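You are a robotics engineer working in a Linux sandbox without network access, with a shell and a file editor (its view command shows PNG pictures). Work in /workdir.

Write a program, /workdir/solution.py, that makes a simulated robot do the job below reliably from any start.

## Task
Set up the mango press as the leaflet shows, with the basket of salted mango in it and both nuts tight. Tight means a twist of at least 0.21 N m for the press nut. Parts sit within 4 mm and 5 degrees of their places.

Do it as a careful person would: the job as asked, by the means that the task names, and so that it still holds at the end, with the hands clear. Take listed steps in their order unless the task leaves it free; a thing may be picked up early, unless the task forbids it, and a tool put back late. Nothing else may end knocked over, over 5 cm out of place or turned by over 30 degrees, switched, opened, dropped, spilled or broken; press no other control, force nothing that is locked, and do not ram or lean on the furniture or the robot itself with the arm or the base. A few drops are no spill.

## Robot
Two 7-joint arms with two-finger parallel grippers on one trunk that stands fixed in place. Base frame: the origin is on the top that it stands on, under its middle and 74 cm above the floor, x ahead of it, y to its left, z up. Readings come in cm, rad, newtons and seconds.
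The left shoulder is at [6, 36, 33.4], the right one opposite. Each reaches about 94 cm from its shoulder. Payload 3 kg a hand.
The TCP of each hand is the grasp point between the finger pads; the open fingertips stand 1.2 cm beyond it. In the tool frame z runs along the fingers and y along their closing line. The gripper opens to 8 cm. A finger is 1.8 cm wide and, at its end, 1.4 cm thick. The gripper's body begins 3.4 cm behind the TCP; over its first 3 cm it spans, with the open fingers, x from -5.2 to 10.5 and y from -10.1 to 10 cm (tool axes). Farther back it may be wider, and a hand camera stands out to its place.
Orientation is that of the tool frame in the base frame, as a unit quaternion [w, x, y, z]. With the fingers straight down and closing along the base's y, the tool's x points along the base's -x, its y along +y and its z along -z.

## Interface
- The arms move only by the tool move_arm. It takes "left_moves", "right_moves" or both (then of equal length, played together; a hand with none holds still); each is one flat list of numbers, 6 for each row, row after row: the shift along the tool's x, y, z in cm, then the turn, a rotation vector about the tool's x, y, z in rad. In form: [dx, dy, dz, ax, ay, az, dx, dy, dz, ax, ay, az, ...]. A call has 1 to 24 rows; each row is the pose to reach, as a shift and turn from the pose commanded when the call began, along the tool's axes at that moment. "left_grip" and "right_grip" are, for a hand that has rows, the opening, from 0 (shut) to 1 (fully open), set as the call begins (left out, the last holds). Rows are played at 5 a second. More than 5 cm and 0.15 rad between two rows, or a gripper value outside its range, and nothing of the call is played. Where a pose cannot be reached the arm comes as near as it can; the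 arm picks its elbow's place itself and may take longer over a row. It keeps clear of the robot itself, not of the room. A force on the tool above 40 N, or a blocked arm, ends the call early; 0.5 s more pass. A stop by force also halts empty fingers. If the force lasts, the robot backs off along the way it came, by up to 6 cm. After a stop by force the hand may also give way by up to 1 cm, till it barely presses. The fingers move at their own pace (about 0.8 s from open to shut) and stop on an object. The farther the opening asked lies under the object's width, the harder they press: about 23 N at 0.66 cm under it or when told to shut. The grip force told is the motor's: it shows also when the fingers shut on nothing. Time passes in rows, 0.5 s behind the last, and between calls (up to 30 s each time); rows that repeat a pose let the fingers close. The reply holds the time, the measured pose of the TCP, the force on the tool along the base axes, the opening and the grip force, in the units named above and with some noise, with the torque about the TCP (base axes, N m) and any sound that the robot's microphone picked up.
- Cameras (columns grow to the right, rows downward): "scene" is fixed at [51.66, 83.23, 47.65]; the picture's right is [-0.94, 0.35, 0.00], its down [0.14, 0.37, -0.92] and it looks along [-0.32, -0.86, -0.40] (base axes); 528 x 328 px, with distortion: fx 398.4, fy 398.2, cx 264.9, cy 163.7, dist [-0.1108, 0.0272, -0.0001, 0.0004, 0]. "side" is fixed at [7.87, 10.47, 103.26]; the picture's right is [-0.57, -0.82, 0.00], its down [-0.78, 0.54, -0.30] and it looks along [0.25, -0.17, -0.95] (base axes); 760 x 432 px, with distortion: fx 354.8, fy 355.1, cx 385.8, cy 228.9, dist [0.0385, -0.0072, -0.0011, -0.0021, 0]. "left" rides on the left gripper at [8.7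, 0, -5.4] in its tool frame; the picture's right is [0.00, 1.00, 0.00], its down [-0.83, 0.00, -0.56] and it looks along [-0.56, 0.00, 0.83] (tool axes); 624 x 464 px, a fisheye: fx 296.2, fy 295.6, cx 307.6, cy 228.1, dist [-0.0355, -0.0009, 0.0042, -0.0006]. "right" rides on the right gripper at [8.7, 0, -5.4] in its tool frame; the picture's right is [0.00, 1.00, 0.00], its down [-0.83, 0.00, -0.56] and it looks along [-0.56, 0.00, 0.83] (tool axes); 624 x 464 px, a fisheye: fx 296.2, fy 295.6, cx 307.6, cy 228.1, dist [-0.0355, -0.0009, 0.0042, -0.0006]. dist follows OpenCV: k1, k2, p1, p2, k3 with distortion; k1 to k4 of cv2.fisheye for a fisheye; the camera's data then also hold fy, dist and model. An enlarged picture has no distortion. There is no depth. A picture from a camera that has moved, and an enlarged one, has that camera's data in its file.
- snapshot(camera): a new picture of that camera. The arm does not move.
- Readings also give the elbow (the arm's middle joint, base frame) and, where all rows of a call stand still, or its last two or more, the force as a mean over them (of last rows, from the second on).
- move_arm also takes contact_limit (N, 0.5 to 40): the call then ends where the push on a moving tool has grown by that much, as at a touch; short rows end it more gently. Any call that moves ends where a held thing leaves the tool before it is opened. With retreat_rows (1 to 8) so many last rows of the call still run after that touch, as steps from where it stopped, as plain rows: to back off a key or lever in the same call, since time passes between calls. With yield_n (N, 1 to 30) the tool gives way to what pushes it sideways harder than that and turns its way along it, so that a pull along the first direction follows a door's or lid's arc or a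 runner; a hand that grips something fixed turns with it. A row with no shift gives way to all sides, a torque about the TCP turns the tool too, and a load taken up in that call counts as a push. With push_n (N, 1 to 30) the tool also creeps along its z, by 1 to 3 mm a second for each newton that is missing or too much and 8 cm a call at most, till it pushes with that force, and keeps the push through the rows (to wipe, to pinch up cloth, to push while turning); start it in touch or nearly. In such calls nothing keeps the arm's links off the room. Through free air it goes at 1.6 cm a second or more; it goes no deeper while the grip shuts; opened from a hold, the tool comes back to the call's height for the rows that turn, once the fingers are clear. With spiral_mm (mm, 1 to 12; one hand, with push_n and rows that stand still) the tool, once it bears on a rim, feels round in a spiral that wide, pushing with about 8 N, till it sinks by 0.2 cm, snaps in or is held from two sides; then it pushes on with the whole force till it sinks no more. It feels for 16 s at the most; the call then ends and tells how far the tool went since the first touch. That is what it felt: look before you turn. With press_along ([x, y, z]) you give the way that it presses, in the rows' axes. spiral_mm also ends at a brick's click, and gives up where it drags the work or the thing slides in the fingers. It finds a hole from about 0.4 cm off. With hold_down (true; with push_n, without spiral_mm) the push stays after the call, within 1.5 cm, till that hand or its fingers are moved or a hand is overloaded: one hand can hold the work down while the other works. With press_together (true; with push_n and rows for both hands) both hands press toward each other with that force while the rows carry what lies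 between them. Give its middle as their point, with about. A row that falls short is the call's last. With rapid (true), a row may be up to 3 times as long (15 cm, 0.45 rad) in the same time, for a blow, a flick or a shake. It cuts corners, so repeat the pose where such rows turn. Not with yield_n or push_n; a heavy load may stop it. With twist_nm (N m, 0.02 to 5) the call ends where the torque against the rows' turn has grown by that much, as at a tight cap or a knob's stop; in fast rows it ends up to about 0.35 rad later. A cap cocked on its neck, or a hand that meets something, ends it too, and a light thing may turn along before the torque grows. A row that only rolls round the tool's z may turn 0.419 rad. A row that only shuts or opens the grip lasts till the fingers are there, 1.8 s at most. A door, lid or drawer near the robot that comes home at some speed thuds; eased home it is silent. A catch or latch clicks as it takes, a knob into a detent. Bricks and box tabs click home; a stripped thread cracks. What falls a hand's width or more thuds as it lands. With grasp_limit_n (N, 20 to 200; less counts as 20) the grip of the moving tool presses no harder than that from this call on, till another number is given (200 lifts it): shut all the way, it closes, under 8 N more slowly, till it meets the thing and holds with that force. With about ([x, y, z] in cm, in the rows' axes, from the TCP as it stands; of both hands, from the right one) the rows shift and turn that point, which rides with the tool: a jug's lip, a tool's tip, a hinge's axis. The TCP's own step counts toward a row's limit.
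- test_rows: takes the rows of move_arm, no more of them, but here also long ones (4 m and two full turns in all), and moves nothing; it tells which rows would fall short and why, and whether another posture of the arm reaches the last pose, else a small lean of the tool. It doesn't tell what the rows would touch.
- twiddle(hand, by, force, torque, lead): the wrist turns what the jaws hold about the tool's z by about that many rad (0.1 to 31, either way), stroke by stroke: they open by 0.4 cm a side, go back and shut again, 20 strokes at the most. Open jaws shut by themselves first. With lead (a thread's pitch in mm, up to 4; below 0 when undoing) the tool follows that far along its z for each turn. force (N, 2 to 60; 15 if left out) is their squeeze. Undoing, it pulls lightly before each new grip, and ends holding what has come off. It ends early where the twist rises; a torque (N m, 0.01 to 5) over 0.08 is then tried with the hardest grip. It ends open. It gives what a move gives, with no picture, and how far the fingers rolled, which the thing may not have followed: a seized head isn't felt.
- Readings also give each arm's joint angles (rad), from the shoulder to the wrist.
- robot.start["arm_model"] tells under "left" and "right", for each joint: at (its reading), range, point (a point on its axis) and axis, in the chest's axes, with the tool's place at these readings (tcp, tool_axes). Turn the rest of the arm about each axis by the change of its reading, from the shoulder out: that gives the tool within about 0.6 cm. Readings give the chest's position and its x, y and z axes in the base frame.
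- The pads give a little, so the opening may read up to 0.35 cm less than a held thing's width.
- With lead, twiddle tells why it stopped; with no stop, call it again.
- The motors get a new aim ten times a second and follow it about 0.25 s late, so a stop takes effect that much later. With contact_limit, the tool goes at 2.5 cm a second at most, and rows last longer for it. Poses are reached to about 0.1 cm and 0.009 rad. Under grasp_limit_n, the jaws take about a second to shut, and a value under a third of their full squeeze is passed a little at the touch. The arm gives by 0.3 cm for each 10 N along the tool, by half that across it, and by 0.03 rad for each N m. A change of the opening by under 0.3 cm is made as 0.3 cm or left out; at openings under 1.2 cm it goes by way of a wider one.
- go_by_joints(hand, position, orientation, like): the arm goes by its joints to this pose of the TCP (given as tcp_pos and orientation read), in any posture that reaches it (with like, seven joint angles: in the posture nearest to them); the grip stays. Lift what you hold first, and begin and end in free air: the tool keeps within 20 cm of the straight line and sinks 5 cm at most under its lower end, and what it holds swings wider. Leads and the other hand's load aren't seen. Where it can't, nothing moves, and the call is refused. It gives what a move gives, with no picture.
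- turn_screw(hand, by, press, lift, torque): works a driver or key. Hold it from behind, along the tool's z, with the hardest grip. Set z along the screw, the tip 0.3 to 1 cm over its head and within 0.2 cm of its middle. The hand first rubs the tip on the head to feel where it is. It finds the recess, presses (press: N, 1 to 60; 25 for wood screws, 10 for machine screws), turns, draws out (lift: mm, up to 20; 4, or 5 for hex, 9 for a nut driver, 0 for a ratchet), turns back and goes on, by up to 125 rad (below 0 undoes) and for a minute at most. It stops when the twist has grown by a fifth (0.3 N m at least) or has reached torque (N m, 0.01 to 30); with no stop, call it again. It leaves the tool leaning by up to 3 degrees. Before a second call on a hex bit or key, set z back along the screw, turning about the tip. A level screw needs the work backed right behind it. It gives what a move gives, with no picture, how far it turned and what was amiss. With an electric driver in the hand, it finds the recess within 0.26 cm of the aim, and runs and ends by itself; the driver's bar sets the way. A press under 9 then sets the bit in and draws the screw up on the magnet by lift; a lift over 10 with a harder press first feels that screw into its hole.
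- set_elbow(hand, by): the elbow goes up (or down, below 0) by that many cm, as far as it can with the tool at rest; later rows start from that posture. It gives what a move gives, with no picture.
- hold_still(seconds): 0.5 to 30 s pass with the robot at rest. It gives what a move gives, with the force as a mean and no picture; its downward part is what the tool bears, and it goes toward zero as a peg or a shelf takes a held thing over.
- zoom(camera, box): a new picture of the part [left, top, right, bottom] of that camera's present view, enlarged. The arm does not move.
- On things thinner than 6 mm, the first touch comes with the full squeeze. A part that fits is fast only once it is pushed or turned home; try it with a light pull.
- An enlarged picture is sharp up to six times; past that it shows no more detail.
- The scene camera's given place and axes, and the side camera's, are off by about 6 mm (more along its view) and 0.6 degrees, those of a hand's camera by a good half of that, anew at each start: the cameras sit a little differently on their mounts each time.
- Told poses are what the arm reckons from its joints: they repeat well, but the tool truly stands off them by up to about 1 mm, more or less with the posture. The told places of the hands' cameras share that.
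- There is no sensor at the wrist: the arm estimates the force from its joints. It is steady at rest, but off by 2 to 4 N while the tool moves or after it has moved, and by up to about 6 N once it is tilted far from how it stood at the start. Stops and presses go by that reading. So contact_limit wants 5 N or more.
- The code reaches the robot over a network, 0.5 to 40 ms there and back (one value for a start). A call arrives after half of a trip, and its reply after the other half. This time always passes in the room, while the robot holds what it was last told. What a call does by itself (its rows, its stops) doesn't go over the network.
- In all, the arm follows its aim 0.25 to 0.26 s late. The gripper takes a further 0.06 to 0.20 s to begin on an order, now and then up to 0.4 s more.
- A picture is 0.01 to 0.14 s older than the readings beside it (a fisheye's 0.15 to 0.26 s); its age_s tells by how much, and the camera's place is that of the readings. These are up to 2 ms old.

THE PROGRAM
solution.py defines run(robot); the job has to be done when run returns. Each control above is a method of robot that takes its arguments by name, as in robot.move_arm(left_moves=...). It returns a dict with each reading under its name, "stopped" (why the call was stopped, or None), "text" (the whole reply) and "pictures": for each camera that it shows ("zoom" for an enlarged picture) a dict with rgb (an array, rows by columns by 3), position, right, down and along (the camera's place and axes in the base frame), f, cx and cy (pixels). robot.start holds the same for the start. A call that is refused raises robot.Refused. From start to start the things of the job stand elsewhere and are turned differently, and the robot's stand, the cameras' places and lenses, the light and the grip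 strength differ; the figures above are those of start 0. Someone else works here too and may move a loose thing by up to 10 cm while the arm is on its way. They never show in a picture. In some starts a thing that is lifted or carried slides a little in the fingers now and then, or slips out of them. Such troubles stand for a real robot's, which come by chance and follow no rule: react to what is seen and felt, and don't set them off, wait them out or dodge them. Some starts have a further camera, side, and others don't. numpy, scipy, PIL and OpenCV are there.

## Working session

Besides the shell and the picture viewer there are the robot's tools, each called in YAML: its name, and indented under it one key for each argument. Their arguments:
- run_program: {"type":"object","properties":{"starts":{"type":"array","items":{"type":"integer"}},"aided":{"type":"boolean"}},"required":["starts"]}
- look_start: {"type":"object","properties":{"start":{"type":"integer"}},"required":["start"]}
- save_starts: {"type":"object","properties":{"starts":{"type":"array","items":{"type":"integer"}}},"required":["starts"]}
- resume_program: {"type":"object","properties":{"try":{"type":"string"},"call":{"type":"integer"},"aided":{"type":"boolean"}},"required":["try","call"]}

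Start 0 reads:
time_s: 0.0
left_tcp_pos: [55.0, 22.8, 34.52]
left_orientation: [0.0, 0.0, 1.0, 0.0]
left_wrist_force: [0.0, 0.0, 0.0]
left_wrist_torque: [0.0, 0.0, 0.0]
left_opening: 8.0
left_gripper_force: 0.0
left_joint angles: [0.175, -0.129, 0.086, 2.183, 0.012, 1.086, 0.253]
left_elbow: [9.89, 34.61, 65.79]
right_tcp_pos: [66.39, -19.6, 35.15]
right_orientation: [0.0, 0.0, 1.0, 0.0]
right_wrist_force: [0.0, 0.0, 0.0]
right_wrist_torque: [0.0, 0.0, 0.0]
right_opening: 8.0
right_gripper_force: 0.1
right_joint angles: [0.197, 0.223, 0.075, 1.726, -0.017, 1.192, 0.278]
right_elbow: [20.61, -32.51, 62.4]
chest position: [-0.0, 0.01, 33.41]
chest axes: [[1.0, 0.0, 0.0], [0.0, 1.0, 0.0], [0.0, 0.0, 1.0]]
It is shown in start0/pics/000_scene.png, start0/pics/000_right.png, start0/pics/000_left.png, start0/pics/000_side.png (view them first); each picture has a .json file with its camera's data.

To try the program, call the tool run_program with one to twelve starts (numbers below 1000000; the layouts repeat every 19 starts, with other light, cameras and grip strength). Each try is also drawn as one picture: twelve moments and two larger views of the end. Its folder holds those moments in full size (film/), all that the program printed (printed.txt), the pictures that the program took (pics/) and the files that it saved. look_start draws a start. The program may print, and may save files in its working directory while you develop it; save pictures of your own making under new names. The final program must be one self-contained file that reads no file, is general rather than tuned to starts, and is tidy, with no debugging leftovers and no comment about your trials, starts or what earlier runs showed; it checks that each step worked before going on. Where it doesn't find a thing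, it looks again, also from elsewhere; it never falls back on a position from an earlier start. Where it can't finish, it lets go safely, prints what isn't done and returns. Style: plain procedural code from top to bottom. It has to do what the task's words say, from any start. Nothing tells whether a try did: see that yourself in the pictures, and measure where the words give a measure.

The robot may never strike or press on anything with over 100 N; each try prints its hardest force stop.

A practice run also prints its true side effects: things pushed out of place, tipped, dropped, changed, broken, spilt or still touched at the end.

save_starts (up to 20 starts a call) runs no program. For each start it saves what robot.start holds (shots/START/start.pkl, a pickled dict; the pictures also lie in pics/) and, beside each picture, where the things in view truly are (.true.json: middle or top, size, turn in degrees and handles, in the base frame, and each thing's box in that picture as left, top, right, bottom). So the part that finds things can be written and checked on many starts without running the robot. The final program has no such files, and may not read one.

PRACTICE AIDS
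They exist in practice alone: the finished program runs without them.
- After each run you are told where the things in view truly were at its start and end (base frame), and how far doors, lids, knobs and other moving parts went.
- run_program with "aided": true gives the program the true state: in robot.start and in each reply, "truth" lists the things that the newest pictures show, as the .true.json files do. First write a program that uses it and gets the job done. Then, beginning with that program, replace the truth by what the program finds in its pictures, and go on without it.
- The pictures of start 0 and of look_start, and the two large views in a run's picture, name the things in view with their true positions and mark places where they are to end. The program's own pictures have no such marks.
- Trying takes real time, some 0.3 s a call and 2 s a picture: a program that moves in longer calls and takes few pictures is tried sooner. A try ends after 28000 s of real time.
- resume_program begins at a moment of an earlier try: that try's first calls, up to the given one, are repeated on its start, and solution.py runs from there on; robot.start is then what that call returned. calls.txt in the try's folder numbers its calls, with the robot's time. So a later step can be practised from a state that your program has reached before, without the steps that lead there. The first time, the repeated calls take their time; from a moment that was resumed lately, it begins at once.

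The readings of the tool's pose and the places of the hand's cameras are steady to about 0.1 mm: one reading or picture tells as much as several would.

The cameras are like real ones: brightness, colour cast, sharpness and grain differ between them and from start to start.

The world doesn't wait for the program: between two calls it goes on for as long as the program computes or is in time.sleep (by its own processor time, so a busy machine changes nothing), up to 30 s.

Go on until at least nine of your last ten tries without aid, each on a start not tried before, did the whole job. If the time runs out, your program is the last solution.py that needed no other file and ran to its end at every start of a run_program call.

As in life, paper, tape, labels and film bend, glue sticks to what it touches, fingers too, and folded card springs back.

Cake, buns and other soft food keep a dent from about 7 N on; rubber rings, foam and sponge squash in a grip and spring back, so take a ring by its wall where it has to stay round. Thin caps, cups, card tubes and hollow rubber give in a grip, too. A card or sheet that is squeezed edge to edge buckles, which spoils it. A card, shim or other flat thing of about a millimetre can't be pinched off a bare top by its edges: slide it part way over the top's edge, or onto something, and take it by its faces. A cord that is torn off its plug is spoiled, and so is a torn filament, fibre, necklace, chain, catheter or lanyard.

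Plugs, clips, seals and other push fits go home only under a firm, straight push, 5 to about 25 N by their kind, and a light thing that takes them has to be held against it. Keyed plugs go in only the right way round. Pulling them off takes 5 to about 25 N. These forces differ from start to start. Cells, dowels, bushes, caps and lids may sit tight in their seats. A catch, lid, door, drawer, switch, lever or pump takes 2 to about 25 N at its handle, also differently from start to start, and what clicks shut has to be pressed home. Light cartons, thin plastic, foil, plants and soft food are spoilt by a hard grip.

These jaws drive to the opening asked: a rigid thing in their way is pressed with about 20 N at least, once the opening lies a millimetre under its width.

```bash
cd /workdir; ls -laR . | head -60; cat start0/pics/*.json
```

```text
.:
total 16
drwxr-xr-x  4 agent agent 4096 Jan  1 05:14 .
drwxr-xr-x 22 root  root  4096 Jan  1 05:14 ..
drwxr-xr-x  2 agent agent 4096 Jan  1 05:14 pics
drwxr-xr-x  3 agent agent 4096 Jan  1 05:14 start0

./pics:
total 8
drwxr-xr-x 2 agent agent 4096 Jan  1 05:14 .
drwxr-xr-x 4 agent agent 4096 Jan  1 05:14 ..

./start0:
total 12
drwxr-xr-x 3 agent agent 4096 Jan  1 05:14 .
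drwxr-xr-x 4 agent agent 4096 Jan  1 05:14 ..
drwxr-xr-x 2 agent agent 4096 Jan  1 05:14 pics

./start0/pics:
total 1360
drwxr-xr-x 2 agent agent   4096 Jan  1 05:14 .
drwxr-xr-x 3 agent agent   4096 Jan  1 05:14 ..
-rw-r--r-- 1 agent agent    271 Jan  1  1970 000_left.json
-rw-r--r-- 1 agent agent 343318 Jan  1  1970 000_left.png
-rw-r--r-- 1 agent agent    272 Jan  1  1970 000_right.json
-rw-r--r-- 1 agent agent 387416 Jan  1  1970 000_right.png
-rw-r--r-- 1 agent agent    273 Jan  1  1970 000_scene.json
-rw-r--r-- 1 agent agent 227706 Jan  1  1970 000_scene.png
-rw-r--r-- 1 agent agent    275 Jan  1  1970 000_side.json
-rw-r--r-- 1 agent agent 401821 Jan  1  1970 000_side.png
{"position": [46.37, 22.73, 39.88], "right": [-0.0005, 1.0, -0.0009], "down": [0.8267, 0.001, 0.5626], "along": [0.5626, -0.0005, -0.8267], "f": 296.2, "cx": 307.6, "cy": 228.1, "fy": 295.6, "dist": [-0.0355, -0.0009, 0.0042, -0.0006], "model": "fisheye", "age_s": 0.249}{"position": [57.8, -19.63, 40.55], "right": [-0.0004, 1.0, -0.0006], "down": [0.8265, 0.0007, 0.5628], "along": [0.5628, -0.0003, -0.8265], "f": 296.2, "cx": 307.6, "cy": 228.1, "fy": 295.6, "dist": [-0.0355, -0.0009, 0.0042, -0.0006], "model": "fisheye", "age_s": 0.201}{"position": [51.66, 83.23, 47.65], "right": [-0.9378, 0.3473, 0.0], "down": [0.138, 0.3725, -0.9177], "along": [-0.3187, -0.8606, -0.3972], "f": 398.4, "cx": 264.9, "cy": 163.7, "fy": 398.2, "dist": [-0.1108, 0.0272, -0.0001, 0.0004, 0], "model": "radial", "age_s": 0.028}{"position": [7.87, 10.47, 103.26], "right": [-0.5696, -0.8219, 0.0], "down": [-0.7831, 0.5427, -0.3037], "along": [0.2496, -0.173, -0.9528], "f": 354.8, "cx": 385.8, "cy": 228.9, "fy": 355.1, "dist": [0.0385, -0.0072, -0.0011, -0.0021, 0], "model": "radial", "age_s": 0.041}
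```

View /workdir/start0/pics/000_scene.png

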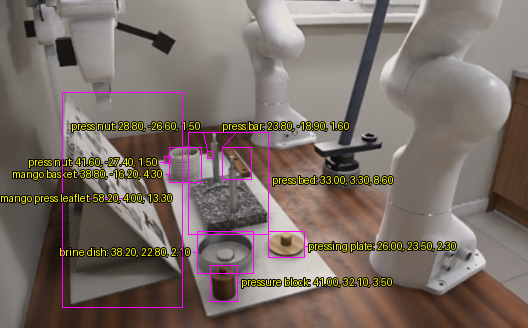

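View /workdir/start0/pics/000_right.png

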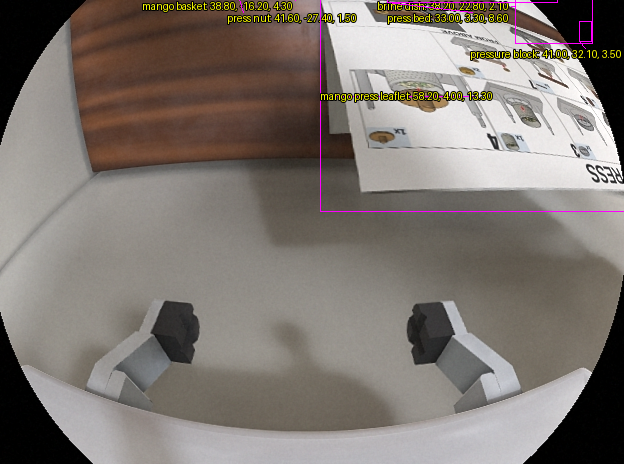

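View /workdir/start0/pics/000_left.png

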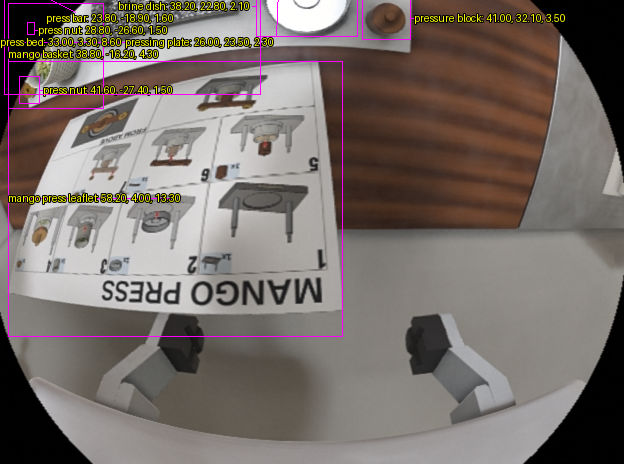

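View /workdir/start0/pics/000_side.png

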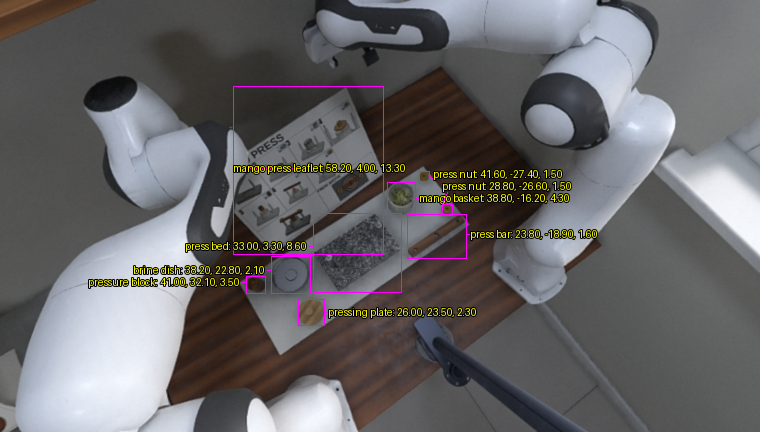

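save_starts:
  starts: [0,1,2,3,4,5,6,7,8,9,10,11,12,13,14,15,16,17,18]

```text
shots/0: start.pkl, pics/000_scene.true.json, pics/000_right.true.json, pics/000_left.true.json, pics/000_side.true.json
shots/1: start.pkl, pics/000_scene.true.json, pics/000_right.true.json, pics/000_left.true.json, pics/000_side.true.json
shots/2: start.pkl, pics/000_scene.true.json, pics/000_right.true.json, pics/000_left.true.json, pics/000_side.true.json
shots/3: start.pkl, pics/000_scene.true.json, pics/000_right.true.json, pics/000_left.true.json, pics/000_side.true.json
shots/4: start.pkl, pics/000_scene.true.json, pics/000_right.true.json, pics/000_left.true.json, pics/000_side.true.json
shots/5: start.pkl, pics/000_scene.true.json, pics/000_right.true.json, pics/000_left.true.json, pics/000_side.true.json
shots/6: start.pkl, pics/000_scene.true.json, pics/000_right.true.json, pics/000_left.true.json, pics/000_side.true.json
shots/7: start.pkl, pics/000_scene.true.json, pics/000_right.true.json, pics/000_left.true.json, pics/000_side.true.json
shots/8: start.pkl, pics/000_scene.true.json, pics/000_right.true.json, pics/000_left.true.json, pics/000_side.true.json
shots/9: start.pkl, pics/000_scene.true.json, pics/000_right.true.json, pics/000_left.true.json, pics/000_side.true.json
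shots/10: start.pkl, pics/000_scene.true.json, pics/000_right.true.json, pics/000_left.true.json, pics/000_side.true.json
shots/11: start.pkl, pics/000_scene.true.json, pics/000_right.true.json, pics/000_left.true.json, pics/000_side.true.json
shots/12: start.pkl, pics/000_scene.true.json, pics/000_right.true.json, pics/000_left.true.json, pics/000_side.true.json
shots/13: start.pkl, pics/000_scene.true.json, pics/000_right.true.json, pics/000_left.true.json, pics/000_side.true.json
shots/14: start.pkl, pics/000_scene.true.json, pics/000_right.true.json, pics/000_left.true.json, pics/000_side.true.json
shots/15: start.pkl, pics/000_scene.true.json, pics/000_right.true.json, pics/000_left.true.json, pics/000_side.true.json
shots/16: start.pkl, pics/000_scene.true.json, pics/000_right.true.json, pics/000_left.true.json, pics/000_side.true.json
shots/17: start.pkl, pics/000_scene.true.json, pics/000_right.true.json, pics/000_left.true.json, pics/000_side.true.json
shots/18: start.pkl, pics/000_scene.true.json, pics/000_right.true.json, pics/000_left.true.json, pics/000_side.true.json
```

```bash
cd /workdir; ls -R shots | head -40; nproc; free -g; python3 -c "import cv2,scipy,numpy,sys;print(cv2.__version__,scipy.__version__,numpy.__version__,sys.version)"; pip list 2>/dev/null
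```

```text
shots:
0
1
10
11
12
13
14
15
16
17
18
2
3
4
5
6
7
8
9

shots/0:
pics
start.pkl

shots/0/pics:
000_left.json
000_left.png
000_left.true.json
000_right.json
000_right.png
000_right.true.json
000_scene.json
000_scene.png
000_scene.true.json
000_side.json
000_side.png
000_side.true.json

shots/1:
2
               total        used        free      shared  buff/cache   available
Mem:               3           0           3           0           0           3
Swap:              0           0           0
4.12.0 1.16.1 2.3.5 3.13.15 (main, Aug  5 2026, 12:25:43) [GCC 15.3.0]
```

```bash
cd /workdir; cat shots/0/pics/000_side.true.json; echo; python3 -c "
import pickle
d=pickle.load(open('shots/0/start.pkl','rb'))
for k,v in d.items():
    if k=='pictures':
        for c,p in v.items(): print(c,{a:(b if a!='rgb' else b.shape) for a,b in p.items()})
    else: print(k,repr(v))
"
```

```text
{"time_s": 0.0, "things": [{"name": "brine dish", "centre": [38.2, 22.8, 2.1], "size": [10.4, 10.4, 2.6], "yaw": -90.0, "tilt": 0, "foot_top_z": [0.8, 3.4], "box": [271, 256, 310, 293]}, {"name": "mango basket", "centre": [38.8, -16.2, 4.3], "size": [8.0, 8.0, 7.0], "yaw": -90.0, "tilt": 0, "foot_top_z": [0.8, 7.8], "box": [387, 182, 415, 215]}, {"name": "pressing plate", "centre": [26.0, 23.5, 2.3], "size": [7.2, 7.2, 3.0], "yaw": 113.0, "tilt": 0, "foot_top_z": [0.8, 3.8], "box": [298, 299, 324, 325]}, {"name": "pressure block", "centre": [41.0, 32.1, 3.5], "size": [4.0, 4.0, 5.4], "yaw": -174.0, "tilt": 0, "foot_top_z": [0.8, 6.2], "box": [246, 276, 265, 293]}, {"name": "press bar", "centre": [23.8, -18.9, 1.6], "size": [19.6, 2.8, 1.6], "yaw": -90.0, "tilt": 0, "foot_top_z": [0.8, 2.4], "box": [407, 214, 466, 258]}, {"name": "press nut", "centre": [28.8, -26.6, 1.5], "size": [3.0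, 3.0, 1.4], "yaw": 44.0, "tilt": 0, "foot_top_z": [0.8, 2.2], "box": [442, 204, 452, 215]}, {"name": "press nut", "centre": [41.6, -27.4, 1.5], "size": [3.0, 3.0, 1.4], "yaw": -121.0, "tilt": 0, "foot_top_z": [0.8, 2.2], "box": [419, 171, 429, 181]}, {"name": "mango press leaflet", "centre": [58.2, 4.0, 13.3], "size": [42.0, 19.3, 26.5], "yaw": -86.0, "tilt": 0, "foot_top_z": [0.0, 26.5], "box": [233, 86, 383, 254]}, {"name": "press bed", "centre": [33.0, 3.3, 8.6], "size": [21.6, 13.2, 15.7], "yaw": -90.0, "tilt": 0, "foot_top_z": [0.8, 16.5], "box": [313, 213, 401, 292]}]}
stopped None
text 'time_s: 0.0\nleft_tcp_pos: [55.0, 22.8, 34.52]\nleft_orientation: [0.0, 0.0, 1.0, 0.0]\nleft_wrist_force: [0.0, 0.0, 0.0]\nleft_wrist_torque: [0.0, 0.0, 0.0]\nleft_opening: 8.0\nleft_gripper_force: 0.0\nleft_joint angles: [0.175, -0.129, 0.086, 2.183, 0.012, 1.086, 0.253]\nleft_elbow: [9.89, 34.61, 65.79]\nright_tcp_pos: [66.39, -19.6, 35.15]\nright_orientation: [0.0, 0.0, 1.0, 0.0]\nright_wrist_force: [0.0, 0.0, 0.0]\nright_wrist_torque: [0.0, 0.0, 0.0]\nright_opening: 8.0\nright_gripper_force: 0.1\nright_joint angles: [0.197, 0.223, 0.075, 1.726, -0.017, 1.192, 0.278]\nright_elbow: [20.61, -32.51, 62.4]\nchest position: [-0.0, 0.01, 33.41]\nchest axes: [[1.0, 0.0, 0.0], [0.0, 1.0, 0.0], [0.0, 0.0, 1.0]]'
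time_s 0.0
left_tcp_pos [55.0, 22.8, 34.52]
left_orientation [0.0, 0.0, 1.0, 0.0]
left_wrist_force [0.0, 0.0, 0.0]
left_wrist_torque [0.0, 0.0, 0.0]
left_opening 8.0
left_gripper_force 0.0
left_joint angles [0.175, -0.129, 0.086, 2.183, 0.012, 1.086, 0.253]
left_elbow [9.89, 34.61, 65.79]
right_tcp_pos [66.39, -19.6, 35.15]
right_orientation [0.0, 0.0, 1.0, 0.0]
right_wrist_force [0.0, 0.0, 0.0]
right_wrist_torque [0.0, 0.0, 0.0]
right_opening 8.0
right_gripper_force 0.1
right_joint angles [0.197, 0.223, 0.075, 1.726, -0.017, 1.192, 0.278]
right_elbow [20.61, -32.51, 62.4]
chest position [-0.0, 0.01, 33.41]
chest axes [[1.0, 0.0, 0.0], [0.0, 1.0, 0.0], [0.0, 0.0, 1.0]]
scene {'position': array([51.66, 83.23, 47.65]), 'right': array([-0.9378,  0.3473,  0.    ]), 'down': array([ 0.138 ,  0.3725, -0.9177]), 'along': array([-0.3187, -0.8606, -0.3972]), 'f': 398.4, 'cx': 264.9, 'cy': 163.7, 'fy': 398.2, 'dist': array([-1.108e-01,  2.720e-02, -1.000e-04,  4.000e-04,  0.000e+00]), 'model': 'radial', 'age_s': 0.028, 'rgb': (328, 528, 3)}
right {'position': array([ 57.8 , -19.63,  40.55]), 'right': array([-4.e-04,  1.e+00, -6.e-04]), 'down': array([8.265e-01, 7.000e-04, 5.628e-01]), 'along': array([ 5.628e-01, -3.000e-04, -8.265e-01]), 'f': 296.2, 'cx': 307.6, 'cy': 228.1, 'fy': 295.6, 'dist': array([-0.0355, -0.0009,  0.0042, -0.0006]), 'model': 'fisheye', 'age_s': 0.201, 'rgb': (464, 624, 3)}
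left {'position': array([46.37, 22.73, 39.88]), 'right': array([-5.e-04,  1.e+00, -9.e-04]), 'down': array([0.8267, 0.001 , 0.5626]), 'along': array([ 5.626e-01, -5.000e-04, -8.267e-01]), 'f': 296.2, 'cx': 307.6, 'cy': 228.1, 'fy': 295.6, 'dist': array([-0.0355, -0.0009,  0.0042, -0.0006]), 'model': 'fisheye', 'age_s': 0.249, 'rgb': (464, 624, 3)}
side {'position': array([  7.87,  10.47, 103.26]), 'right': array([-0.5696, -0.8219,  0.    ]), 'down': array([-0.7831,  0.5427, -0.3037]), 'along': array([ 0.2496, -0.173 , -0.9528]), 'f': 354.8, 'cx': 385.8, 'cy': 228.9, 'fy': 355.1, 'dist': array([ 0.0385, -0.0072, -0.0011, -0.0021,  0.    ]), 'model': 'radial', 'age_s': 0.041, 'rgb': (432, 760, 3)}
arm_model {'left': {'at': [0.17418, -0.12915, 0.08604, 2.18393, 0.01239, 1.08629, 0.25342], 'range': [[-2.86234, 2.86234], [-1.72788, 1.72788], [-2.86234, 2.86234], [0.10472, 3.03687], [-2.86234, 2.86234], [-0.57596, 3.12414], [-3.64774, 2.07694]], 'point': [[6.0, 36.0, 0.0], [6.0, 36.0, 0.0], [1.99, 36.71, 31.34], [9.9, 34.59, 32.4], [46.48, 25.0, 21.82], [46.48, 25.0, 21.82], [55.0, 22.79, 11.12]], 'axis': [[0.0, 0.0, -1.0], [0.1733, 0.9849, 0.0], [0.1269, -0.0223, -0.9917], [0.2566, 0.9665, 0.0111], [-0.8567, 0.2221, 0.4656], [0.2511, 0.968, 0.0002], [-0.0002, -0.0001, 1.0]], 'slides': [False, False, False, False, False, False, False], 'tcp': [55.01, 22.8, 1.12], 'tool_axes': [[-1.0, 0.0003, -0.0002], [0.0003, 1.0, 0.0001], [0.0002, 0.0001, -1.0]]}, 'right': {'at': [0.19635, 0.22427, 0.0754, 1.72613, -0.01763, 1.19136, 0.27663], 'range': [[-2.86234, 2.86234], [-1.72788, 1.72788], [-2.86234, 2.86234], [0.10472, 3.03687], [-2.86234, 2.86234], [-0.57596, 3.12414], [-3.64774, 2.07694]], 'point': [[6.0, -36.0, 0.0], [6.0, -36.0, 0.0], [12.89, -34.63, 30.81], [20.64, -32.45, 28.98],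 [57.93, -22.02, 22.44], [57.93, -22.02, 22.44], [66.4, -19.61, 11.75]], 'axis': [[0.0, 0.0, 1.0], [-0.1951, 0.9808, 0.0], [0.2181, 0.0434, 0.975], [-0.2666, 0.9637, 0.0168], [0.8938, 0.2537, -0.3698], [-0.2729, 0.962, 0.0003], [0.0004, 0.0005, -1.0]], 'slides': [False, False, False, False, False, False, False], 'tcp': [66.41, -19.61, 1.75], 'tool_axes': [[-1.0, 0.0002, -0.0004], [0.0002, 1.0, 0.0005], [0.0004, 0.0005, -1.0]]}}
```

```bash
cd /workdir; python3 -c "
import pickle,json,glob
for s in range(19):
    d=pickle.load(open(f'shots/{s}/start.pkl','rb'))
    print('---',s,list(d['pictures']),d['left_tcp_pos'],d['right_tcp_pos'],d['chest position'] )
    T={}
    for f in glob.glob(f'shots/{s}/pics/*.true.json'):
        j=json.load(open(f))
        j=j if isinstance(j,list) else j.get('things',j)
        for t in j:
            T[(t['name'],str(t.get('middle',t.get('top'))))]=t
    for k,t in sorted(T.items()): print('  ',{a:b for a,b in t.items() if a!='box'})
" | head -150
```

```text
--- 0 ['scene', 'right', 'left', 'side'] [55.0, 22.8, 34.52] [66.39, -19.6, 35.15] [-0.0, 0.01, 33.41]
   {'name': 'brine dish', 'centre': [38.2, 22.8, 2.1], 'size': [10.4, 10.4, 2.6], 'yaw': -90.0, 'tilt': 0, 'foot_top_z': [0.8, 3.4]}
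   {'name': 'mango basket', 'centre': [38.8, -16.2, 4.3], 'size': [8.0, 8.0, 7.0], 'yaw': -90.0, 'tilt': 0, 'foot_top_z': [0.8, 7.8]}
   {'name': 'mango press leaflet', 'centre': [58.2, 4.0, 13.3], 'size': [42.0, 19.3, 26.5], 'yaw': -86.0, 'tilt': 0, 'foot_top_z': [0.0, 26.5]}
   {'name': 'press bar', 'centre': [23.8, -18.9, 1.6], 'size': [19.6, 2.8, 1.6], 'yaw': -90.0, 'tilt': 0, 'foot_top_z': [0.8, 2.4]}
   {'name': 'press bed', 'centre': [33.0, 3.3, 8.6], 'size': [21.6, 13.2, 15.7], 'yaw': -90.0, 'tilt': 0, 'foot_top_z': [0.8, 16.5]}
   {'name': 'press nut', 'centre': [41.6, -27.4, 1.5], 'size': [3.0, 3.0, 1.4], 'yaw': -121.0, 'tilt': 0, 'foot_top_z': [0.8, 2.2]}
   {'name': 'pressing plate', 'centre': [26.0, 23.5, 2.3], 'size': [7.2, 7.2, 3.0], 'yaw': 113.0, 'tilt': 0, 'foot_top_z': [0.8, 3.8]}
   {'name': 'pressure block', 'centre': [41.0, 32.1, 3.5], 'size': [4.0, 4.0, 5.4], 'yaw': -174.0, 'tilt': 0, 'foot_top_z': [0.8, 6.2]}
--- 1 ['scene', 'right', 'left', 'side'] [57.57, 38.29, 26.66] [66.47, -20.28, 31.15] [-0.0, 0.01, 33.39]
   {'name': 'brine dish', 'centre': [38.2, 22.8, 2.1], 'size': [10.4, 10.4, 2.6], 'yaw': -90.0, 'tilt': 0, 'foot_top_z': [0.8, 3.4]}
   {'name': 'mango basket', 'centre': [38.8, -16.2, 4.3], 'size': [8.0, 8.0, 7.0], 'yaw': -90.0, 'tilt': 0, 'foot_top_z': [0.8, 7.8]}
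   {'name': 'mango press leaflet', 'centre': [58.2, 2.5, 13.3], 'size': [42.0, 19.3, 26.5], 'yaw': -95.0, 'tilt': 0, 'foot_top_z': [0.0, 26.5]}
   {'name': 'press bar', 'centre': [23.8, -18.9, 1.6], 'size': [19.6, 2.8, 1.6], 'yaw': -90.0, 'tilt': 0, 'foot_top_z': [0.8, 2.4]}
   {'name': 'press nut', 'centre': [31.2, -11.7, 1.5], 'size': [3.0, 3.0, 1.4], 'yaw': -154.0, 'tilt': 0, 'foot_top_z': [0.8, 2.2]}
   {'name': 'pressing plate', 'centre': [27.1, 23.9, 2.3], 'size': [7.2, 7.2, 3.0], 'yaw': -175.0, 'tilt': 0, 'foot_top_z': [0.8, 3.8]}
   {'name': 'pressure block', 'centre': [26.8, 33.9, 3.5], 'size': [4.0, 4.0, 5.4], 'yaw': 39.0, 'tilt': 0, 'foot_top_z': [0.8, 6.2]}
--- 2 ['scene', 'right', 'left', 'side'] [60.2, 19.74, 32.94] [58.86, -33.26, 31.5] [0.0, 0.0, 33.41]
   {'name': 'brine dish', 'centre': [38.2, 17.8, 2.1], 'size': [10.4, 10.4, 2.6], 'yaw': -90.0, 'tilt': 0, 'foot_top_z': [0.8, 3.4]}
   {'name': 'mango basket', 'centre': [38.8, -21.2, 4.3], 'size': [8.0, 8.0, 7.0], 'yaw': -90.0, 'tilt': 0, 'foot_top_z': [0.8, 7.8]}
   {'name': 'mango press leaflet', 'centre': [59.6, 3.6, 13.3], 'size': [42.0, 19.3, 26.5], 'yaw': -95.0, 'tilt': 0, 'foot_top_z': [0.0, 26.5]}
   {'name': 'press bar', 'centre': [23.8, -23.9, 1.6], 'size': [19.6, 2.8, 1.6], 'yaw': -90.0, 'tilt': 0, 'foot_top_z': [0.8, 2.4]}
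   {'name': 'press nut', 'centre': [40.9, -32.0, 1.5], 'size': [3.0, 3.0, 1.4], 'yaw': -165.0, 'tilt': 0, 'foot_top_z': [0.8, 2.2]}
   {'name': 'pressing plate', 'centre': [23.8, 16.2, 2.3], 'size': [7.2, 7.2, 3.0], 'yaw': -34.0, 'tilt': 0, 'foot_top_z': [0.8, 3.8]}
   {'name': 'pressure block', 'centre': [23.0, 27.1, 3.5], 'size': [4.0, 4.0, 5.4], 'yaw': -172.0, 'tilt': 0, 'foot_top_z': [0.8, 6.2]}
--- 3 ['scene', 'right', 'left', 'side'] [59.52, 27.55, 34.77] [54.73, -15.68, 26.36] [-0.0, -0.01, 33.4]
   {'name': 'brine dish', 'centre': [38.2, 22.8, 2.1], 'size': [10.4, 10.4, 2.6], 'yaw': -90.0, 'tilt': 0, 'foot_top_z': [0.8, 3.4]}
   {'name': 'mango basket', 'centre': [38.8, -16.2, 4.3], 'size': [8.0, 8.0, 7.0], 'yaw': -90.0, 'tilt': 0, 'foot_top_z': [0.8, 7.8]}
   {'name': 'mango press leaflet', 'centre': [56.8, -4.5, 13.3], 'size': [42.0, 19.3, 26.5], 'yaw': -89.0, 'tilt': 0, 'foot_top_z': [0.0, 26.5]}
   {'name': 'press bar', 'centre': [23.8, -18.9, 1.6], 'size': [19.6, 2.8, 1.6], 'yaw': -90.0, 'tilt': 0, 'foot_top_z': [0.8, 2.4]}
   {'name': 'press bed', 'centre': [33.0, 3.3, 8.6], 'size': [21.6, 13.2, 15.7], 'yaw': -90.0, 'tilt': 0, 'foot_top_z': [0.8, 16.5]}
   {'name': 'press nut', 'centre': [30.5, -25.7, 1.5], 'size': [3.0, 3.0, 1.4], 'yaw': -90.0, 'tilt': 0, 'foot_top_z': [0.8, 2.2]}
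   {'name': 'press work board', 'centre': [33.0, 3.3, 0.4], 'size': [66.0, 24.0, 0.8], 'yaw': -90.0, 'tilt': 0, 'foot_top_z': [0.0, 0.8]}
   {'name': 'pressing plate', 'centre': [26.0, 21.8, 2.3], 'size': [7.2, 7.2, 3.0], 'yaw': -90.0, 'tilt': 0, 'foot_top_z': [0.8, 3.8]}
   {'name': 'pressure block', 'centre': [22.2, 13.8, 3.5], 'size': [4.0, 4.0, 5.4], 'yaw': -158.0, 'tilt': 0, 'foot_top_z': [0.8, 6.2]}
--- 4 ['scene', 'right', 'left', 'side'] [46.95, 24.07, 35.78] [54.07, -25.29, 30.69] [-0.01, 0.01, 33.42]
   {'name': 'brine dish', 'centre': [38.2, 22.8, 2.1], 'size': [10.4, 10.4, 2.6], 'yaw': -90.0, 'tilt': 0, 'foot_top_z': [0.8, 3.4]}
   {'name': 'mango basket', 'centre': [40.3, -16.1, 4.3], 'size': [8.0, 8.0, 7.0], 'yaw': -113.0, 'tilt': 0, 'foot_top_z': [0.8, 7.8]}
   {'name': 'mango press leaflet', 'centre': [58.7, 0.0, 13.3], 'size': [42.0, 19.3, 26.5], 'yaw': -87.0, 'tilt': 0, 'foot_top_z': [0.0, 26.5]}
   {'name': 'press bar', 'centre': [23.8, -18.9, 1.6], 'size': [19.6, 2.8, 1.6], 'yaw': -90.0, 'tilt': 0, 'foot_top_z': [0.8, 2.4]}
   {'name': 'press bed', 'centre': [33.0, 3.3, 8.6], 'size': [21.6, 13.2, 15.7], 'yaw': -90.0, 'tilt': 0, 'foot_top_z': [0.8, 16.5]}
   {'name': 'press nut', 'centre': [39.0, -26.3, 1.5], 'size': [3.0, 3.0, 1.4], 'yaw': 78.0, 'tilt': 0, 'foot_top_z': [0.8, 2.2]}
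   {'name': 'press work board', 'centre': [33.0, 3.3, 0.4], 'size': [66.0, 24.0, 0.8], 'yaw': -90.0, 'tilt': 0, 'foot_top_z': [0.0, 0.8]}
   {'name': 'pressing plate', 'centre': [24.0, 22.7, 2.3], 'size': [7.2, 7.2, 3.0], 'yaw': 83.0, 'tilt': 0, 'foot_top_z': [0.8, 3.8]}
   {'name': 'pressure block', 'centre': [21.3, 32.7, 3.5], 'size': [4.0, 4.0, 5.4], 'yaw': -58.0, 'tilt': 0, 'foot_top_z': [0.8, 6.2]}
--- 5 ['scene', 'right', 'left', 'side'] [54.95, 18.14, 35.06] [50.71, -18.97, 30.04] [0.01, -0.0, 33.39]
   {'name': 'brine dish', 'centre': [38.2, 22.8, 2.1], 'size': [10.4, 10.4, 2.6], 'yaw': -90.0, 'tilt': 0, 'foot_top_z': [0.8, 3.4]}
   {'name': 'mango basket', 'centre': [38.8, -16.2, 4.3], 'size': [8.0, 8.0, 7.0], 'yaw': -90.0, 'tilt': 0, 'foot_top_z': [0.8, 7.8]}
   {'name': 'mango press leaflet', 'centre': [57.9, 9.7, 13.3], 'size': [42.0, 19.3, 26.5], 'yaw': -89.0, 'tilt': 0, 'foot_top_z': [0.0, 26.5]}
   {'name': 'press bar', 'centre': [23.8, -26.6, 1.6], 'size': [19.6, 2.8, 1.6], 'yaw': 55.0, 'tilt': 0, 'foot_top_z': [0.8, 2.4]}
   {'name': 'press bed', 'centre': [33.0, 3.3, 8.6], 'size': [21.6, 13.2, 15.7], 'yaw': -90.0, 'tilt': 0, 'foot_top_z': [0.8, 16.5]}
   {'name': 'press nut', 'centre': [33.6, -26.1, 1.5], 'size': [3.0, 3.0, 1.4], 'yaw': 171.0, 'tilt': 0, 'foot_top_z': [0.8, 2.2]}
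   {'name': 'press work board', 'centre': [33.0, 3.3, 0.4], 'size': [66.0, 24.0, 0.8], 'yaw': -90.0, 'tilt': 0, 'foot_top_z': [0.0, 0.8]}
   {'name': 'pressing plate', 'centre': [26.5, 19.8, 2.3], 'size': [7.2, 7.2, 3.0], 'yaw': 81.0, 'tilt': 0, 'foot_top_z': [0.8, 3.8]}
   {'name': 'pressure block', 'centre': [22.1, 10.9, 3.5], 'size': [4.0, 4.0, 5.4], 'yaw': -45.0, 'tilt': 0, 'foot_top_z': [0.8, 6.2]}
--- 6 ['scene', 'right', 'left', 'side'] [63.09, 23.15, 31.36] [50.69, -21.18, 36.58] [-0.0, -0.0, 33.39]
   {'name': 'brine dish', 'centre': [38.2, 22.8, 2.1], 'size': [10.4, 10.4, 2.6], 'yaw': -90.0, 'tilt': 0, 'foot_top_z': [0.8, 3.4]}
   {'name': 'mango basket', 'centre': [38.8, -16.2, 4.3], 'size': [8.0, 8.0, 7.0], 'yaw': -90.0, 'tilt': 0, 'foot_top_z': [0.8, 7.8]}
   {'name': 'mango press leaflet', 'centre': [59.0, 4.2, 13.3], 'size': [42.0, 19.3, 26.5], 'yaw': -83.0, 'tilt': 0, 'foot_top_z': [0.0, 26.5]}
   {'name': 'press bar', 'centre': [23.8, -18.9, 1.6], 'size': [19.6, 2.8, 1.6], 'yaw': -90.0, 'tilt': 0, 'foot_top_z': [0.8, 2.4]}
   {'name': 'press nut', 'centre': [39.6, -23.9, 1.5], 'size': [3.0, 3.0, 1.4], 'yaw': -145.0, 'tilt': 0, 'foot_top_z': [0.8, 2.2]}
   {'name': 'pressing plate', 'centre': [24.7, 23.6, 2.3], 'size': [7.2, 7.2, 3.0], 'yaw': 31.0, 'tilt': 0, 'foot_top_z': [0.8, 3.8]}
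   {'name': 'pressure block', 'centre': [39.0, 32.4, 3.5], 'size': [4.0, 4.0, 5.4], 'yaw': 145.0, 'tilt': 0, 'foot_top_z': [0.8, 6.2]}
--- 7 ['scene', 'right', 'left', 'side'] [52.26, 20.0, 27.63] [48.87, -20.98, 28.81] [0.0, -0.0, 33.41]
   {'name': 'brine dish', 'centre': [38.2, 22.8, 2.1], 'size': [10.4, 10.4, 2.6], 'yaw': -90.0, 'tilt': 0, 'foot_top_z': [0.8, 3.4]}
   {'name': 'mango basket', 'centre': [38.8, -16.2, 4.3], 'size': [8.0, 8.0, 7.0], 'yaw': -90.0, 'tilt': 0, 'foot_top_z': [0.8, 7.8]}
   {'name': 'mango press leaflet', 'centre': [57.4, 3.0, 13.3], 'size': [42.0, 19.3, 26.5], 'yaw': -92.0, 'tilt': 0, 'foot_top_z': [0.0, 26.5]}
   {'name': 'press bar', 'centre': [23.8, -18.9, 1.6], 'size': [19.6, 2.8, 1.6], 'yaw': -90.0, 'tilt': 0, 'foot_top_z': [0.8, 2.4]}
   {'name': 'press bed', 'centre': [33.0, 3.3, 8.6], 'size': [21.6, 13.2, 15.7], 'yaw': -90.0, 'tilt': 0, 'foot_top_z': [0.8, 16.5]}
   {'name': 'press nut', 'centre': [39.6, -27.1, 1.5], 'size': [3.0, 3.0, 1.4], 'yaw': 117.0, 'tilt': 0, 'foot_top_z': [0.8, 2.2]}
   {'name': 'press work board', 'centre': [33.0, 3.3, 0.4], 'size': [66.0, 24.0, 0.8], 'yaw': -90.0, 'tilt': 0, 'foot_top_z': [0.0, 0.8]}
   {'name': 'pressing plate', 'centre': [21.6, 22.0, 2.3], 'size': [7.2, 7.2, 3.0], 'yaw': 5.0, 'tilt': 0, 'foot_top_z': [0.8, 3.8]}
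   {'name': 'pressure block', 'centre': [26.0, 31.6, 3.5], 'size': [4.0, 4.0, 5.4], 'yaw': -90.0, 'tilt': 0, 'foot_top_z': [0.8, 6.2]}
--- 8 ['scene', 'right', 'left', 'side'] [54.29, 31.97, 32.68] [60.25, -22.46, 31.77] [-0.02, 0.0, 33.41]
   {'name': 'brine dish', 'centre': [38.2, 22.8, 2.1], 'size': [10.4, 10.4, 2.6], 'yaw': -90.0, 'tilt': 0, 'foot_top_z': [0.8, 3.4]}
   {'name': 'mango basket', 'centre': [37.4, -15.3, 4.3], 'size': [8.0, 8.0, 7.0], 'yaw': -90.0, 'tilt': 0, 'foot_top_z': [0.8, 7.8]}
   {'name': 'mango press leaflet', 'centre': [57.7, 9.5, 13.3], 'size': [42.0, 19.3, 26.5], 'yaw': -93.0, 'tilt': 0, 'foot_top_z': [0.0, 26.5]}
   {'name': 'press bar', 'centre': [23.8, -18.9, 1.6], 'size': [19.6, 2.8, 1.6], 'yaw': -90.0, 'tilt': 0, 'foot_top_z': [0.8, 2.4]}
   {'name': 'press nut', 'centre': [28.5, -24.0, 1.5], 'size': [3.0, 3.0, 1.4], 'yaw': -171.0, 'tilt': 0, 'foot_top_z': [0.8, 2.2]}
   {'name': 'pressing plate', 'centre': [21.7, 21.8, 2.3], 'size': [7.2, 7.2, 3.0], 'yaw': 29.0, 'tilt': 0, 'foot_top_z': [0.8, 3.8]}
   {'name': 'pressure block', 'centre': [37.6, 32.8, 3.5], 'size': [4.0, 4.0, 5.4], 'yaw': -131.0, 'tilt': 0, 'foot_top_z': [0.8, 6.2]}
--- 9 ['scene', 'right', 'left', 'side'] [54.34, 6.21, 26.02] [43.72, -37.68, 29.13] [0.0, 0.0, 33.42]
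   {'name': 'brine dish', 'centre': [38.2, 12.8, 2.1], 'size': [10.4, 10.4, 2.6], 'yaw': -90.0, 'tilt': 0, 'foot_top_z': [0.8, 3.4]}
   {'name': 'mango basket', 'centre': [38.8, -26.2, 4.3], 'size': [8.0, 8.0, 7.0], 'yaw': -90.0, 'tilt': 0, 'foot_top_z': [0.8, 7.8]}
   {'name': 'mango press leaflet', 'centre': [58.6, 3.4, 13.3], 'size': [42.0, 19.3, 26.5], 'yaw': -87.0, 'tilt': 0, 'foot_top_z': [0.0, 26.5]}
   {'name': 'press bar', 'centre': [23.8, -28.9, 1.6], 'size': [19.6, 2.8, 1.6], 'yaw': -90.0, 'tilt': 0, 'foot_top_z': [0.8, 2.4]}
   {'name': 'press bed', 'centre': [33.0, -6.7, 8.6], 'size': [21.6, 13.2, 15.7], 'yaw': -90.0, 'tilt': 0, 'foot_top_z': [0.8, 16.5]}
   {'name': 'press nut', 'centre': [31.5, -28.1, 1.5], 'size': [3.0, 3.0, 1.4], 'yaw': 119.0, 'tilt': 0, 'foot_top_z': [0.8, 2.2]}
   {'name': 'press work board', 'centre': [33.0, -6.7, 0.4], 'size': [66.0, 24.0, 0.8], 'yaw': -90.0, 'tilt': 0, 'foot_top_z': [0.0, 0.8]}
   {'name': 'pressing plate', 'centre': [27.5, 13.2, 2.3], 'size': [7.2, 7.2, 3.0], 'yaw': 171.0, 'tilt': 0, 'foot_top_z': [0.8, 3.8]}
   {'name': 'pressure block', 'centre': [38.3, 21.9, 3.5], 'size': [4.0, 4.0, 5.4], 'yaw': -70.0, 'tilt': 0, 'foot_top_z': [0.8, 6.2]}
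--- 10 ['scene', 'right', 'left', 'side'] [53.5, 19.34, 28.89] [56.72, -24.54, 28.69] [0.01, 0.01, 33.41]
   {'name': 'brine dish', 'centre': [38.2, 22.8, 2.1], 'size': [10.4, 10.4, 2.6], 'yaw': -90.0, 'tilt': 0, 'foot_top_z': [0.8, 3.4]}
   {'name': 'mango basket', 'centre': [38.8, -16.2, 4.3], 'size': [8.0, 8.0, 7.0], 'yaw': -90.0, 'tilt': 0, 'foot_top_z': [0.8, 7.8]}
   {'name': 'mango press leaflet', 'centre': [60.9, -3.4, 13.3], 'size': [42.0, 19.3, 26.5], 'yaw': -92.0, 'tilt': 0, 'foot_top_z': [0.0, 26.5]}
   {'name': 'press bar', 'centre': [23.8, -18.9, 1.6], 'size': [19.6, 2.8, 1.6], 'yaw': -90.0, 'tilt': 0, 'foot_top_z': [0.8, 2.4]}
   {'name': 'press bed', 'centre': [33.0, 3.3, 8.6], 'size': [21.6, 13.2, 15.7], 'yaw': -90.0, 'tilt': 0, 'foot_top_z': [0.8, 16.5]}
   {'name': 'press nut', 'centre': [34.3, -27.3, 1.5], 'size': [3.0, 3.0, 1.4], 'yaw': 17.0, 'tilt': 0, 'foot_top_z': [0.8, 2.2]}
   {'name': 'press work board', 'centre': [33.0, 3.3, 0.4], 'size': [66.0, 24.0, 0.8], 'yaw': -90.0, 'tilt': 0, 'foot_top_z': [0.0, 0.8]}
   {'name': 'pressing plate', 'centre': [26.7, 23.2, 2.3], 'size': [7.2, 7.2, 3.0], 'yaw': -23.0, 'tilt': 0, 'foot_top_z': [0.8, 3.8]}
   {'name': 'pressure block', 'centre': [31.5, 33.4, 3.5], 'size': [4.0, 4.0, 5.4], 'yaw': 51.0, 'tilt': 0, 'foot_top_z': [0.8, 6.2]}
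--- 11 ['scene', 'right', 'left', 'side'] [51.96, 20.83, 25.92] [64.51, -22.0, 36.47] [0.01, 0.01, 33.39]
   {'name': 'brine dish', 'centre': [38.2, 22.8, 2.1], 'size': [10.4, 10.4, 2.6], 'yaw': -90.0, 'tilt': 0, 'foot_top_z': [0.8, 3.4]}
   {'name': 'mango basket', 'centre': [38.8, -16.2, 4.3], 'size': [8.0, 8.0, 7.0], 'yaw': -90.0, 'tilt': 0, 'foot_top_z': [0.8, 7.8]}
   {'name': 'mango press leaflet', 'centre': [58.7, 5.7, 13.3], 'size': [42.0, 19.3, 26.5], 'yaw': -96.0, 'tilt': 0, 'foot_top_z': [0.0, 26.5]}
   {'name': 'press bar', 'centre': [23.8, -18.9, 1.6], 'size': [19.6, 2.8, 1.6], 'yaw': -90.0, 'tilt': 0, 'foot_top_z': [0.8, 2.4]}
   {'name': 'press bed', 'centre': [33.0, 3.3, 8.6], 'size': [21.6, 13.2, 15.7], 'yaw': -90.0, 'tilt': 0, 'foot_top_z': [0.8, 16.5]}
   {'name': 'press nut', 'centre': [30.5, -25.7, 1.5], 'size': [3.0, 3.0, 1.4], 'yaw': -90.0, 'tilt': 0, 'foot_top_z': [0.8, 2.2]}
   {'name': 'press work board', 'centre': [33.0, 3.3, 0.4], 'size': [66.0, 24.0, 0.8], 'yaw': -90.0, 'tilt': 0, 'foot_top_z': [0.0, 0.8]}
   {'name': 'pressing plate', 'centre': [21.6, 28.7, 2.3], 'size': [7.2, 7.2, 3.0], 'yaw': -34.0, 'tilt': 0, 'foot_top_z': [0.8, 3.8]}
   {'name': 'pressure block', 'centre': [35.7, 32.5, 3.5], 'size': [4.0, 4.0, 5.4], 'yaw': 153.0, 'tilt': 0, 'foot_top_z': [0.8, 6.2]}
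--- 12 ['scene', 'right', 'left', 'side'] [63.15, 28.94, 32.24] [52.43, -27.35, 34.9] [0.0, -0.01, 33.4]
   {'name': 'brine dish', 'centre': [38.2, 22.8, 2.1], 'size': [10.4, 10.4, 2.6], 'yaw': -90.0, 'tilt': 0, 'foot_top_z': [0.8, 3.4]}
   {'name': 'mango basket', 'centre': [38.8, -16.2, 4.3], 'size': [8.0, 8.0, 7.0], 'yaw': -90.0, 'tilt': 0, 'foot_top_z': [0.8, 7.8]}
   {'name': 'mango press leaflet', 'centre': [58.2, 11.3, 13.3], 'size': [42.0, 19.3, 26.5], 'yaw': -93.0, 'tilt': 0, 'foot_top_z': [0.0, 26.5]}
   {'name': 'press bar', 'centre': [21.7, -26.1, 1.6], 'size': [19.6, 2.8, 1.6], 'yaw': -48.0, 'tilt': 0, 'foot_top_z': [0.8, 2.4]}
   {'name': 'press nut', 'centre': [39.2, -25.6, 1.5], 'size': [3.0, 3.0, 1.4], 'yaw': 177.0, 'tilt': 0, 'foot_top_z': [0.8, 2.2]}
   {'name': 'pressing plate', 'centre': [23.4, 20.7, 2.3], 'size': [7.2, 7.2, 3.0], 'yaw': -173.0, 'tilt': 0, 'foot_top_z': [0.8, 3.8]}
   {'name': 'pressure block', 'centre': [35.0, 33.3, 3.5], 'size': [4.0, 4.0, 5.4], 'yaw': 157.0, 'tilt': 0, 'foot_top_z': [0.8, 6.2]}
--- 13 ['scene', 'right', 'left', 'side'] [50.63, 44.13, 27.31] [55.58, -6.81, 26.58] [-0.0, 0.0, 33.4]
   {'name': 'brine dish', 'centre': [33.2, 22.8, 2.1], 'size': [10.4, 10.4, 2.6], 'yaw': -90.0, 'tilt': 0, 'foot_top_z': [0.8, 3.4]}
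   {'name': 'mango basket', 'centre': [33.8, -16.2, 4.3], 'size': [8.0, 8.0, 7.0], 'yaw': -90.0, 'tilt': 0, 'foot_top_z': [0.8, 7.8]}
   {'name': 'mango press leaflet', 'centre': [53.8, -8.0, 13.3], 'size': [42.0, 19.3, 26.5], 'yaw': -89.0, 'tilt': 0, 'foot_top_z': [0.0, 26.5]}
   {'name': 'press bar', 'centre': [18.8, -18.9, 1.6], 'size': [19.6, 2.8, 1.6], 'yaw': -90.0, 'tilt': 0, 'foot_top_z': [0.8, 2.4]}
   {'name': 'press bed', 'centre': [28.0, 3.3, 8.6], 'size': [21.6, 13.2, 15.7], 'yaw': -90.0, 'tilt': 0, 'foot_top_z': [0.8, 16.5]}
   {'name': 'press nut', 'centre': [17.1, -2.5, 1.5], 'size': [3.0, 3.0, 1.4], 'yaw': -106.0, 'tilt': 0, 'foot_top_z': [0.8, 2.2]}
   {'name': 'press work board', 'centre': [28.0, 3.3, 0.4], 'size': [66.0, 24.0, 0.8], 'yaw': -90.0, 'tilt': 0, 'foot_top_z': [0.0, 0.8]}
   {'name': 'pressing plate', 'centre': [21.0, 21.8, 2.3], 'size': [7.2, 7.2, 3.0], 'yaw': -90.0, 'tilt': 0, 'foot_top_z': [0.8, 3.8]}
   {'name': 'pressure block', 'centre': [32.0, 32.7, 3.5], 'size': [4.0, 4.0, 5.4], 'yaw': -116.0, 'tilt': 0, 'foot_top_z': [0.8, 6.2]}
--- 14 ['scene', 'right', 'left', 'side'] [49.18, 28.62, 33.31] [64.09, -26.26, 30.49] [-0.01, -0.02, 33.39]
   {'name': 'brine dish', 'centre': [38.2, 22.8, 2.1], 'size': [10.4, 10.4, 2.6], 'yaw': -90.0, 'tilt': 0, 'foot_top_z': [0.8, 3.4]}
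   {'name': 'mango basket', 'centre': [37.4, -14.4, 4.3], 'size': [8.0, 8.0, 7.0], 'yaw': -169.0, 'tilt': 0, 'foot_top_z': [0.8, 7.8]}
   {'name': 'mango press leaflet', 'centre': [60.2, 10.0, 13.3], 'size': [42.0, 19.3, 26.5], 'yaw': -89.0, 'tilt': 0, 'foot_top_z': [0.0, 26.5]}
   {'name': 'press bar', 'centre': [23.8, -18.9, 1.6], 'size': [19.6, 2.8, 1.6], 'yaw': -90.0, 'tilt': 0, 'foot_top_z': [0.8, 2.4]}
   {'name': 'press bed', 'centre': [33.0, 3.3, 8.6], 'size': [21.6, 13.2, 15.7], 'yaw': -90.0, 'tilt': 0, 'foot_top_z': [0.8, 16.5]}
   {'name': 'press nut', 'centre': [36.2, -24.8, 1.5], 'size': [3.0, 3.0, 1.4], 'yaw': 3.0, 'tilt': 0, 'foot_top_z': [0.8, 2.2]}
   {'name': 'press work board', 'centre': [33.0, 3.3, 0.4], 'size': [66.0, 24.0, 0.8], 'yaw': -90.0, 'tilt': 0, 'foot_top_z': [0.0, 0.8]}
   {'name': 'pressing plate', 'centre': [21.8, 23.0, 2.3], 'size': [7.2, 7.2, 3.0], 'yaw': 33.0, 'tilt': 0, 'foot_top_z': [0.8, 3.8]}
   {'name': 'pressure block', 'centre': [21.2, 13.2, 3.5], 'size': [4.0, 4.0, 5.4], 'yaw': -67.0, 'tilt': 0, 'foot_top_z': [0.8, 6.2]}
--- 15 ['scene', 'right', 'left', 'side'] [61.35, 19.31, 29.61] [55.51, -37.0, 32.76] [-0.0, -0.01, 33.41]
   {'name': 'brine dish', 'centre': [33.2, 17.8, 2.1], 'size': [10.4, 10.4, 2.6], 'yaw': -90.0, 'tilt': 0, 'foot_top_z': [0.8, 3.4]}
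   {'name': 'mango basket', 'centre': [33.8, -21.2, 4.3], 'size': [8.0, 8.0, 7.0], 'yaw': -90.0, 'tilt': 0, 'foot_top_z': [0.8, 7.8]}
   {'name': 'mango press leaflet', 'centre': [55.2, 6.1, 13.3], 'size': [42.0, 19.3, 26.5], 'yaw': -89.0, 'tilt': 0, 'foot_top_z': [0.0, 26.5]}
   {'name': 'press bar', 'centre': [18.8, -23.9, 1.6], 'size': [19.6, 2.8, 1.6], 'yaw': -90.0, 'tilt': 0, 'foot_top_z': [0.8, 2.4]}
   {'name': 'press nut', 'centre': [24.5, -32.1, 1.5], 'size': [3.0, 3.0, 1.4], 'yaw': 87.0, 'tilt': 0, 'foot_top_z': [0.8, 2.2]}
   {'name': 'pressing plate', 'centre': [21.0, 16.8, 2.3], 'size': [7.2, 7.2, 3.0], 'yaw': -90.0, 'tilt': 0, 'foot_top_z': [0.8, 3.8]}
   {'name': 'pressure block', 'centre': [20.0, 24.3, 3.5], 'size': [4.0, 4.0, 5.4], 'yaw': -76.0, 'tilt': 0, 'foot_top_z': [0.8, 6.2]}
--- 16 ['scene', 'right', 'left', 'side'] [56.44, 27.05, 29.94] [52.89, -15.26, 26.7] [0.0, 0.0, 33.4]
   {'name': 'brine dish', 'centre': [38.4, 22.0, 2.1], 'size': [10.4, 10.4, 2.6], 'yaw': 11.0, 'tilt': 0, 'foot_top_z': [0.8, 3.4]}
   {'name': 'mango basket', 'centre': [38.8, -16.2, 4.3], 'size': [8.0, 8.0, 7.0], 'yaw': -90.0, 'tilt': 0, 'foot_top_z': [0.8, 7.8]}
```

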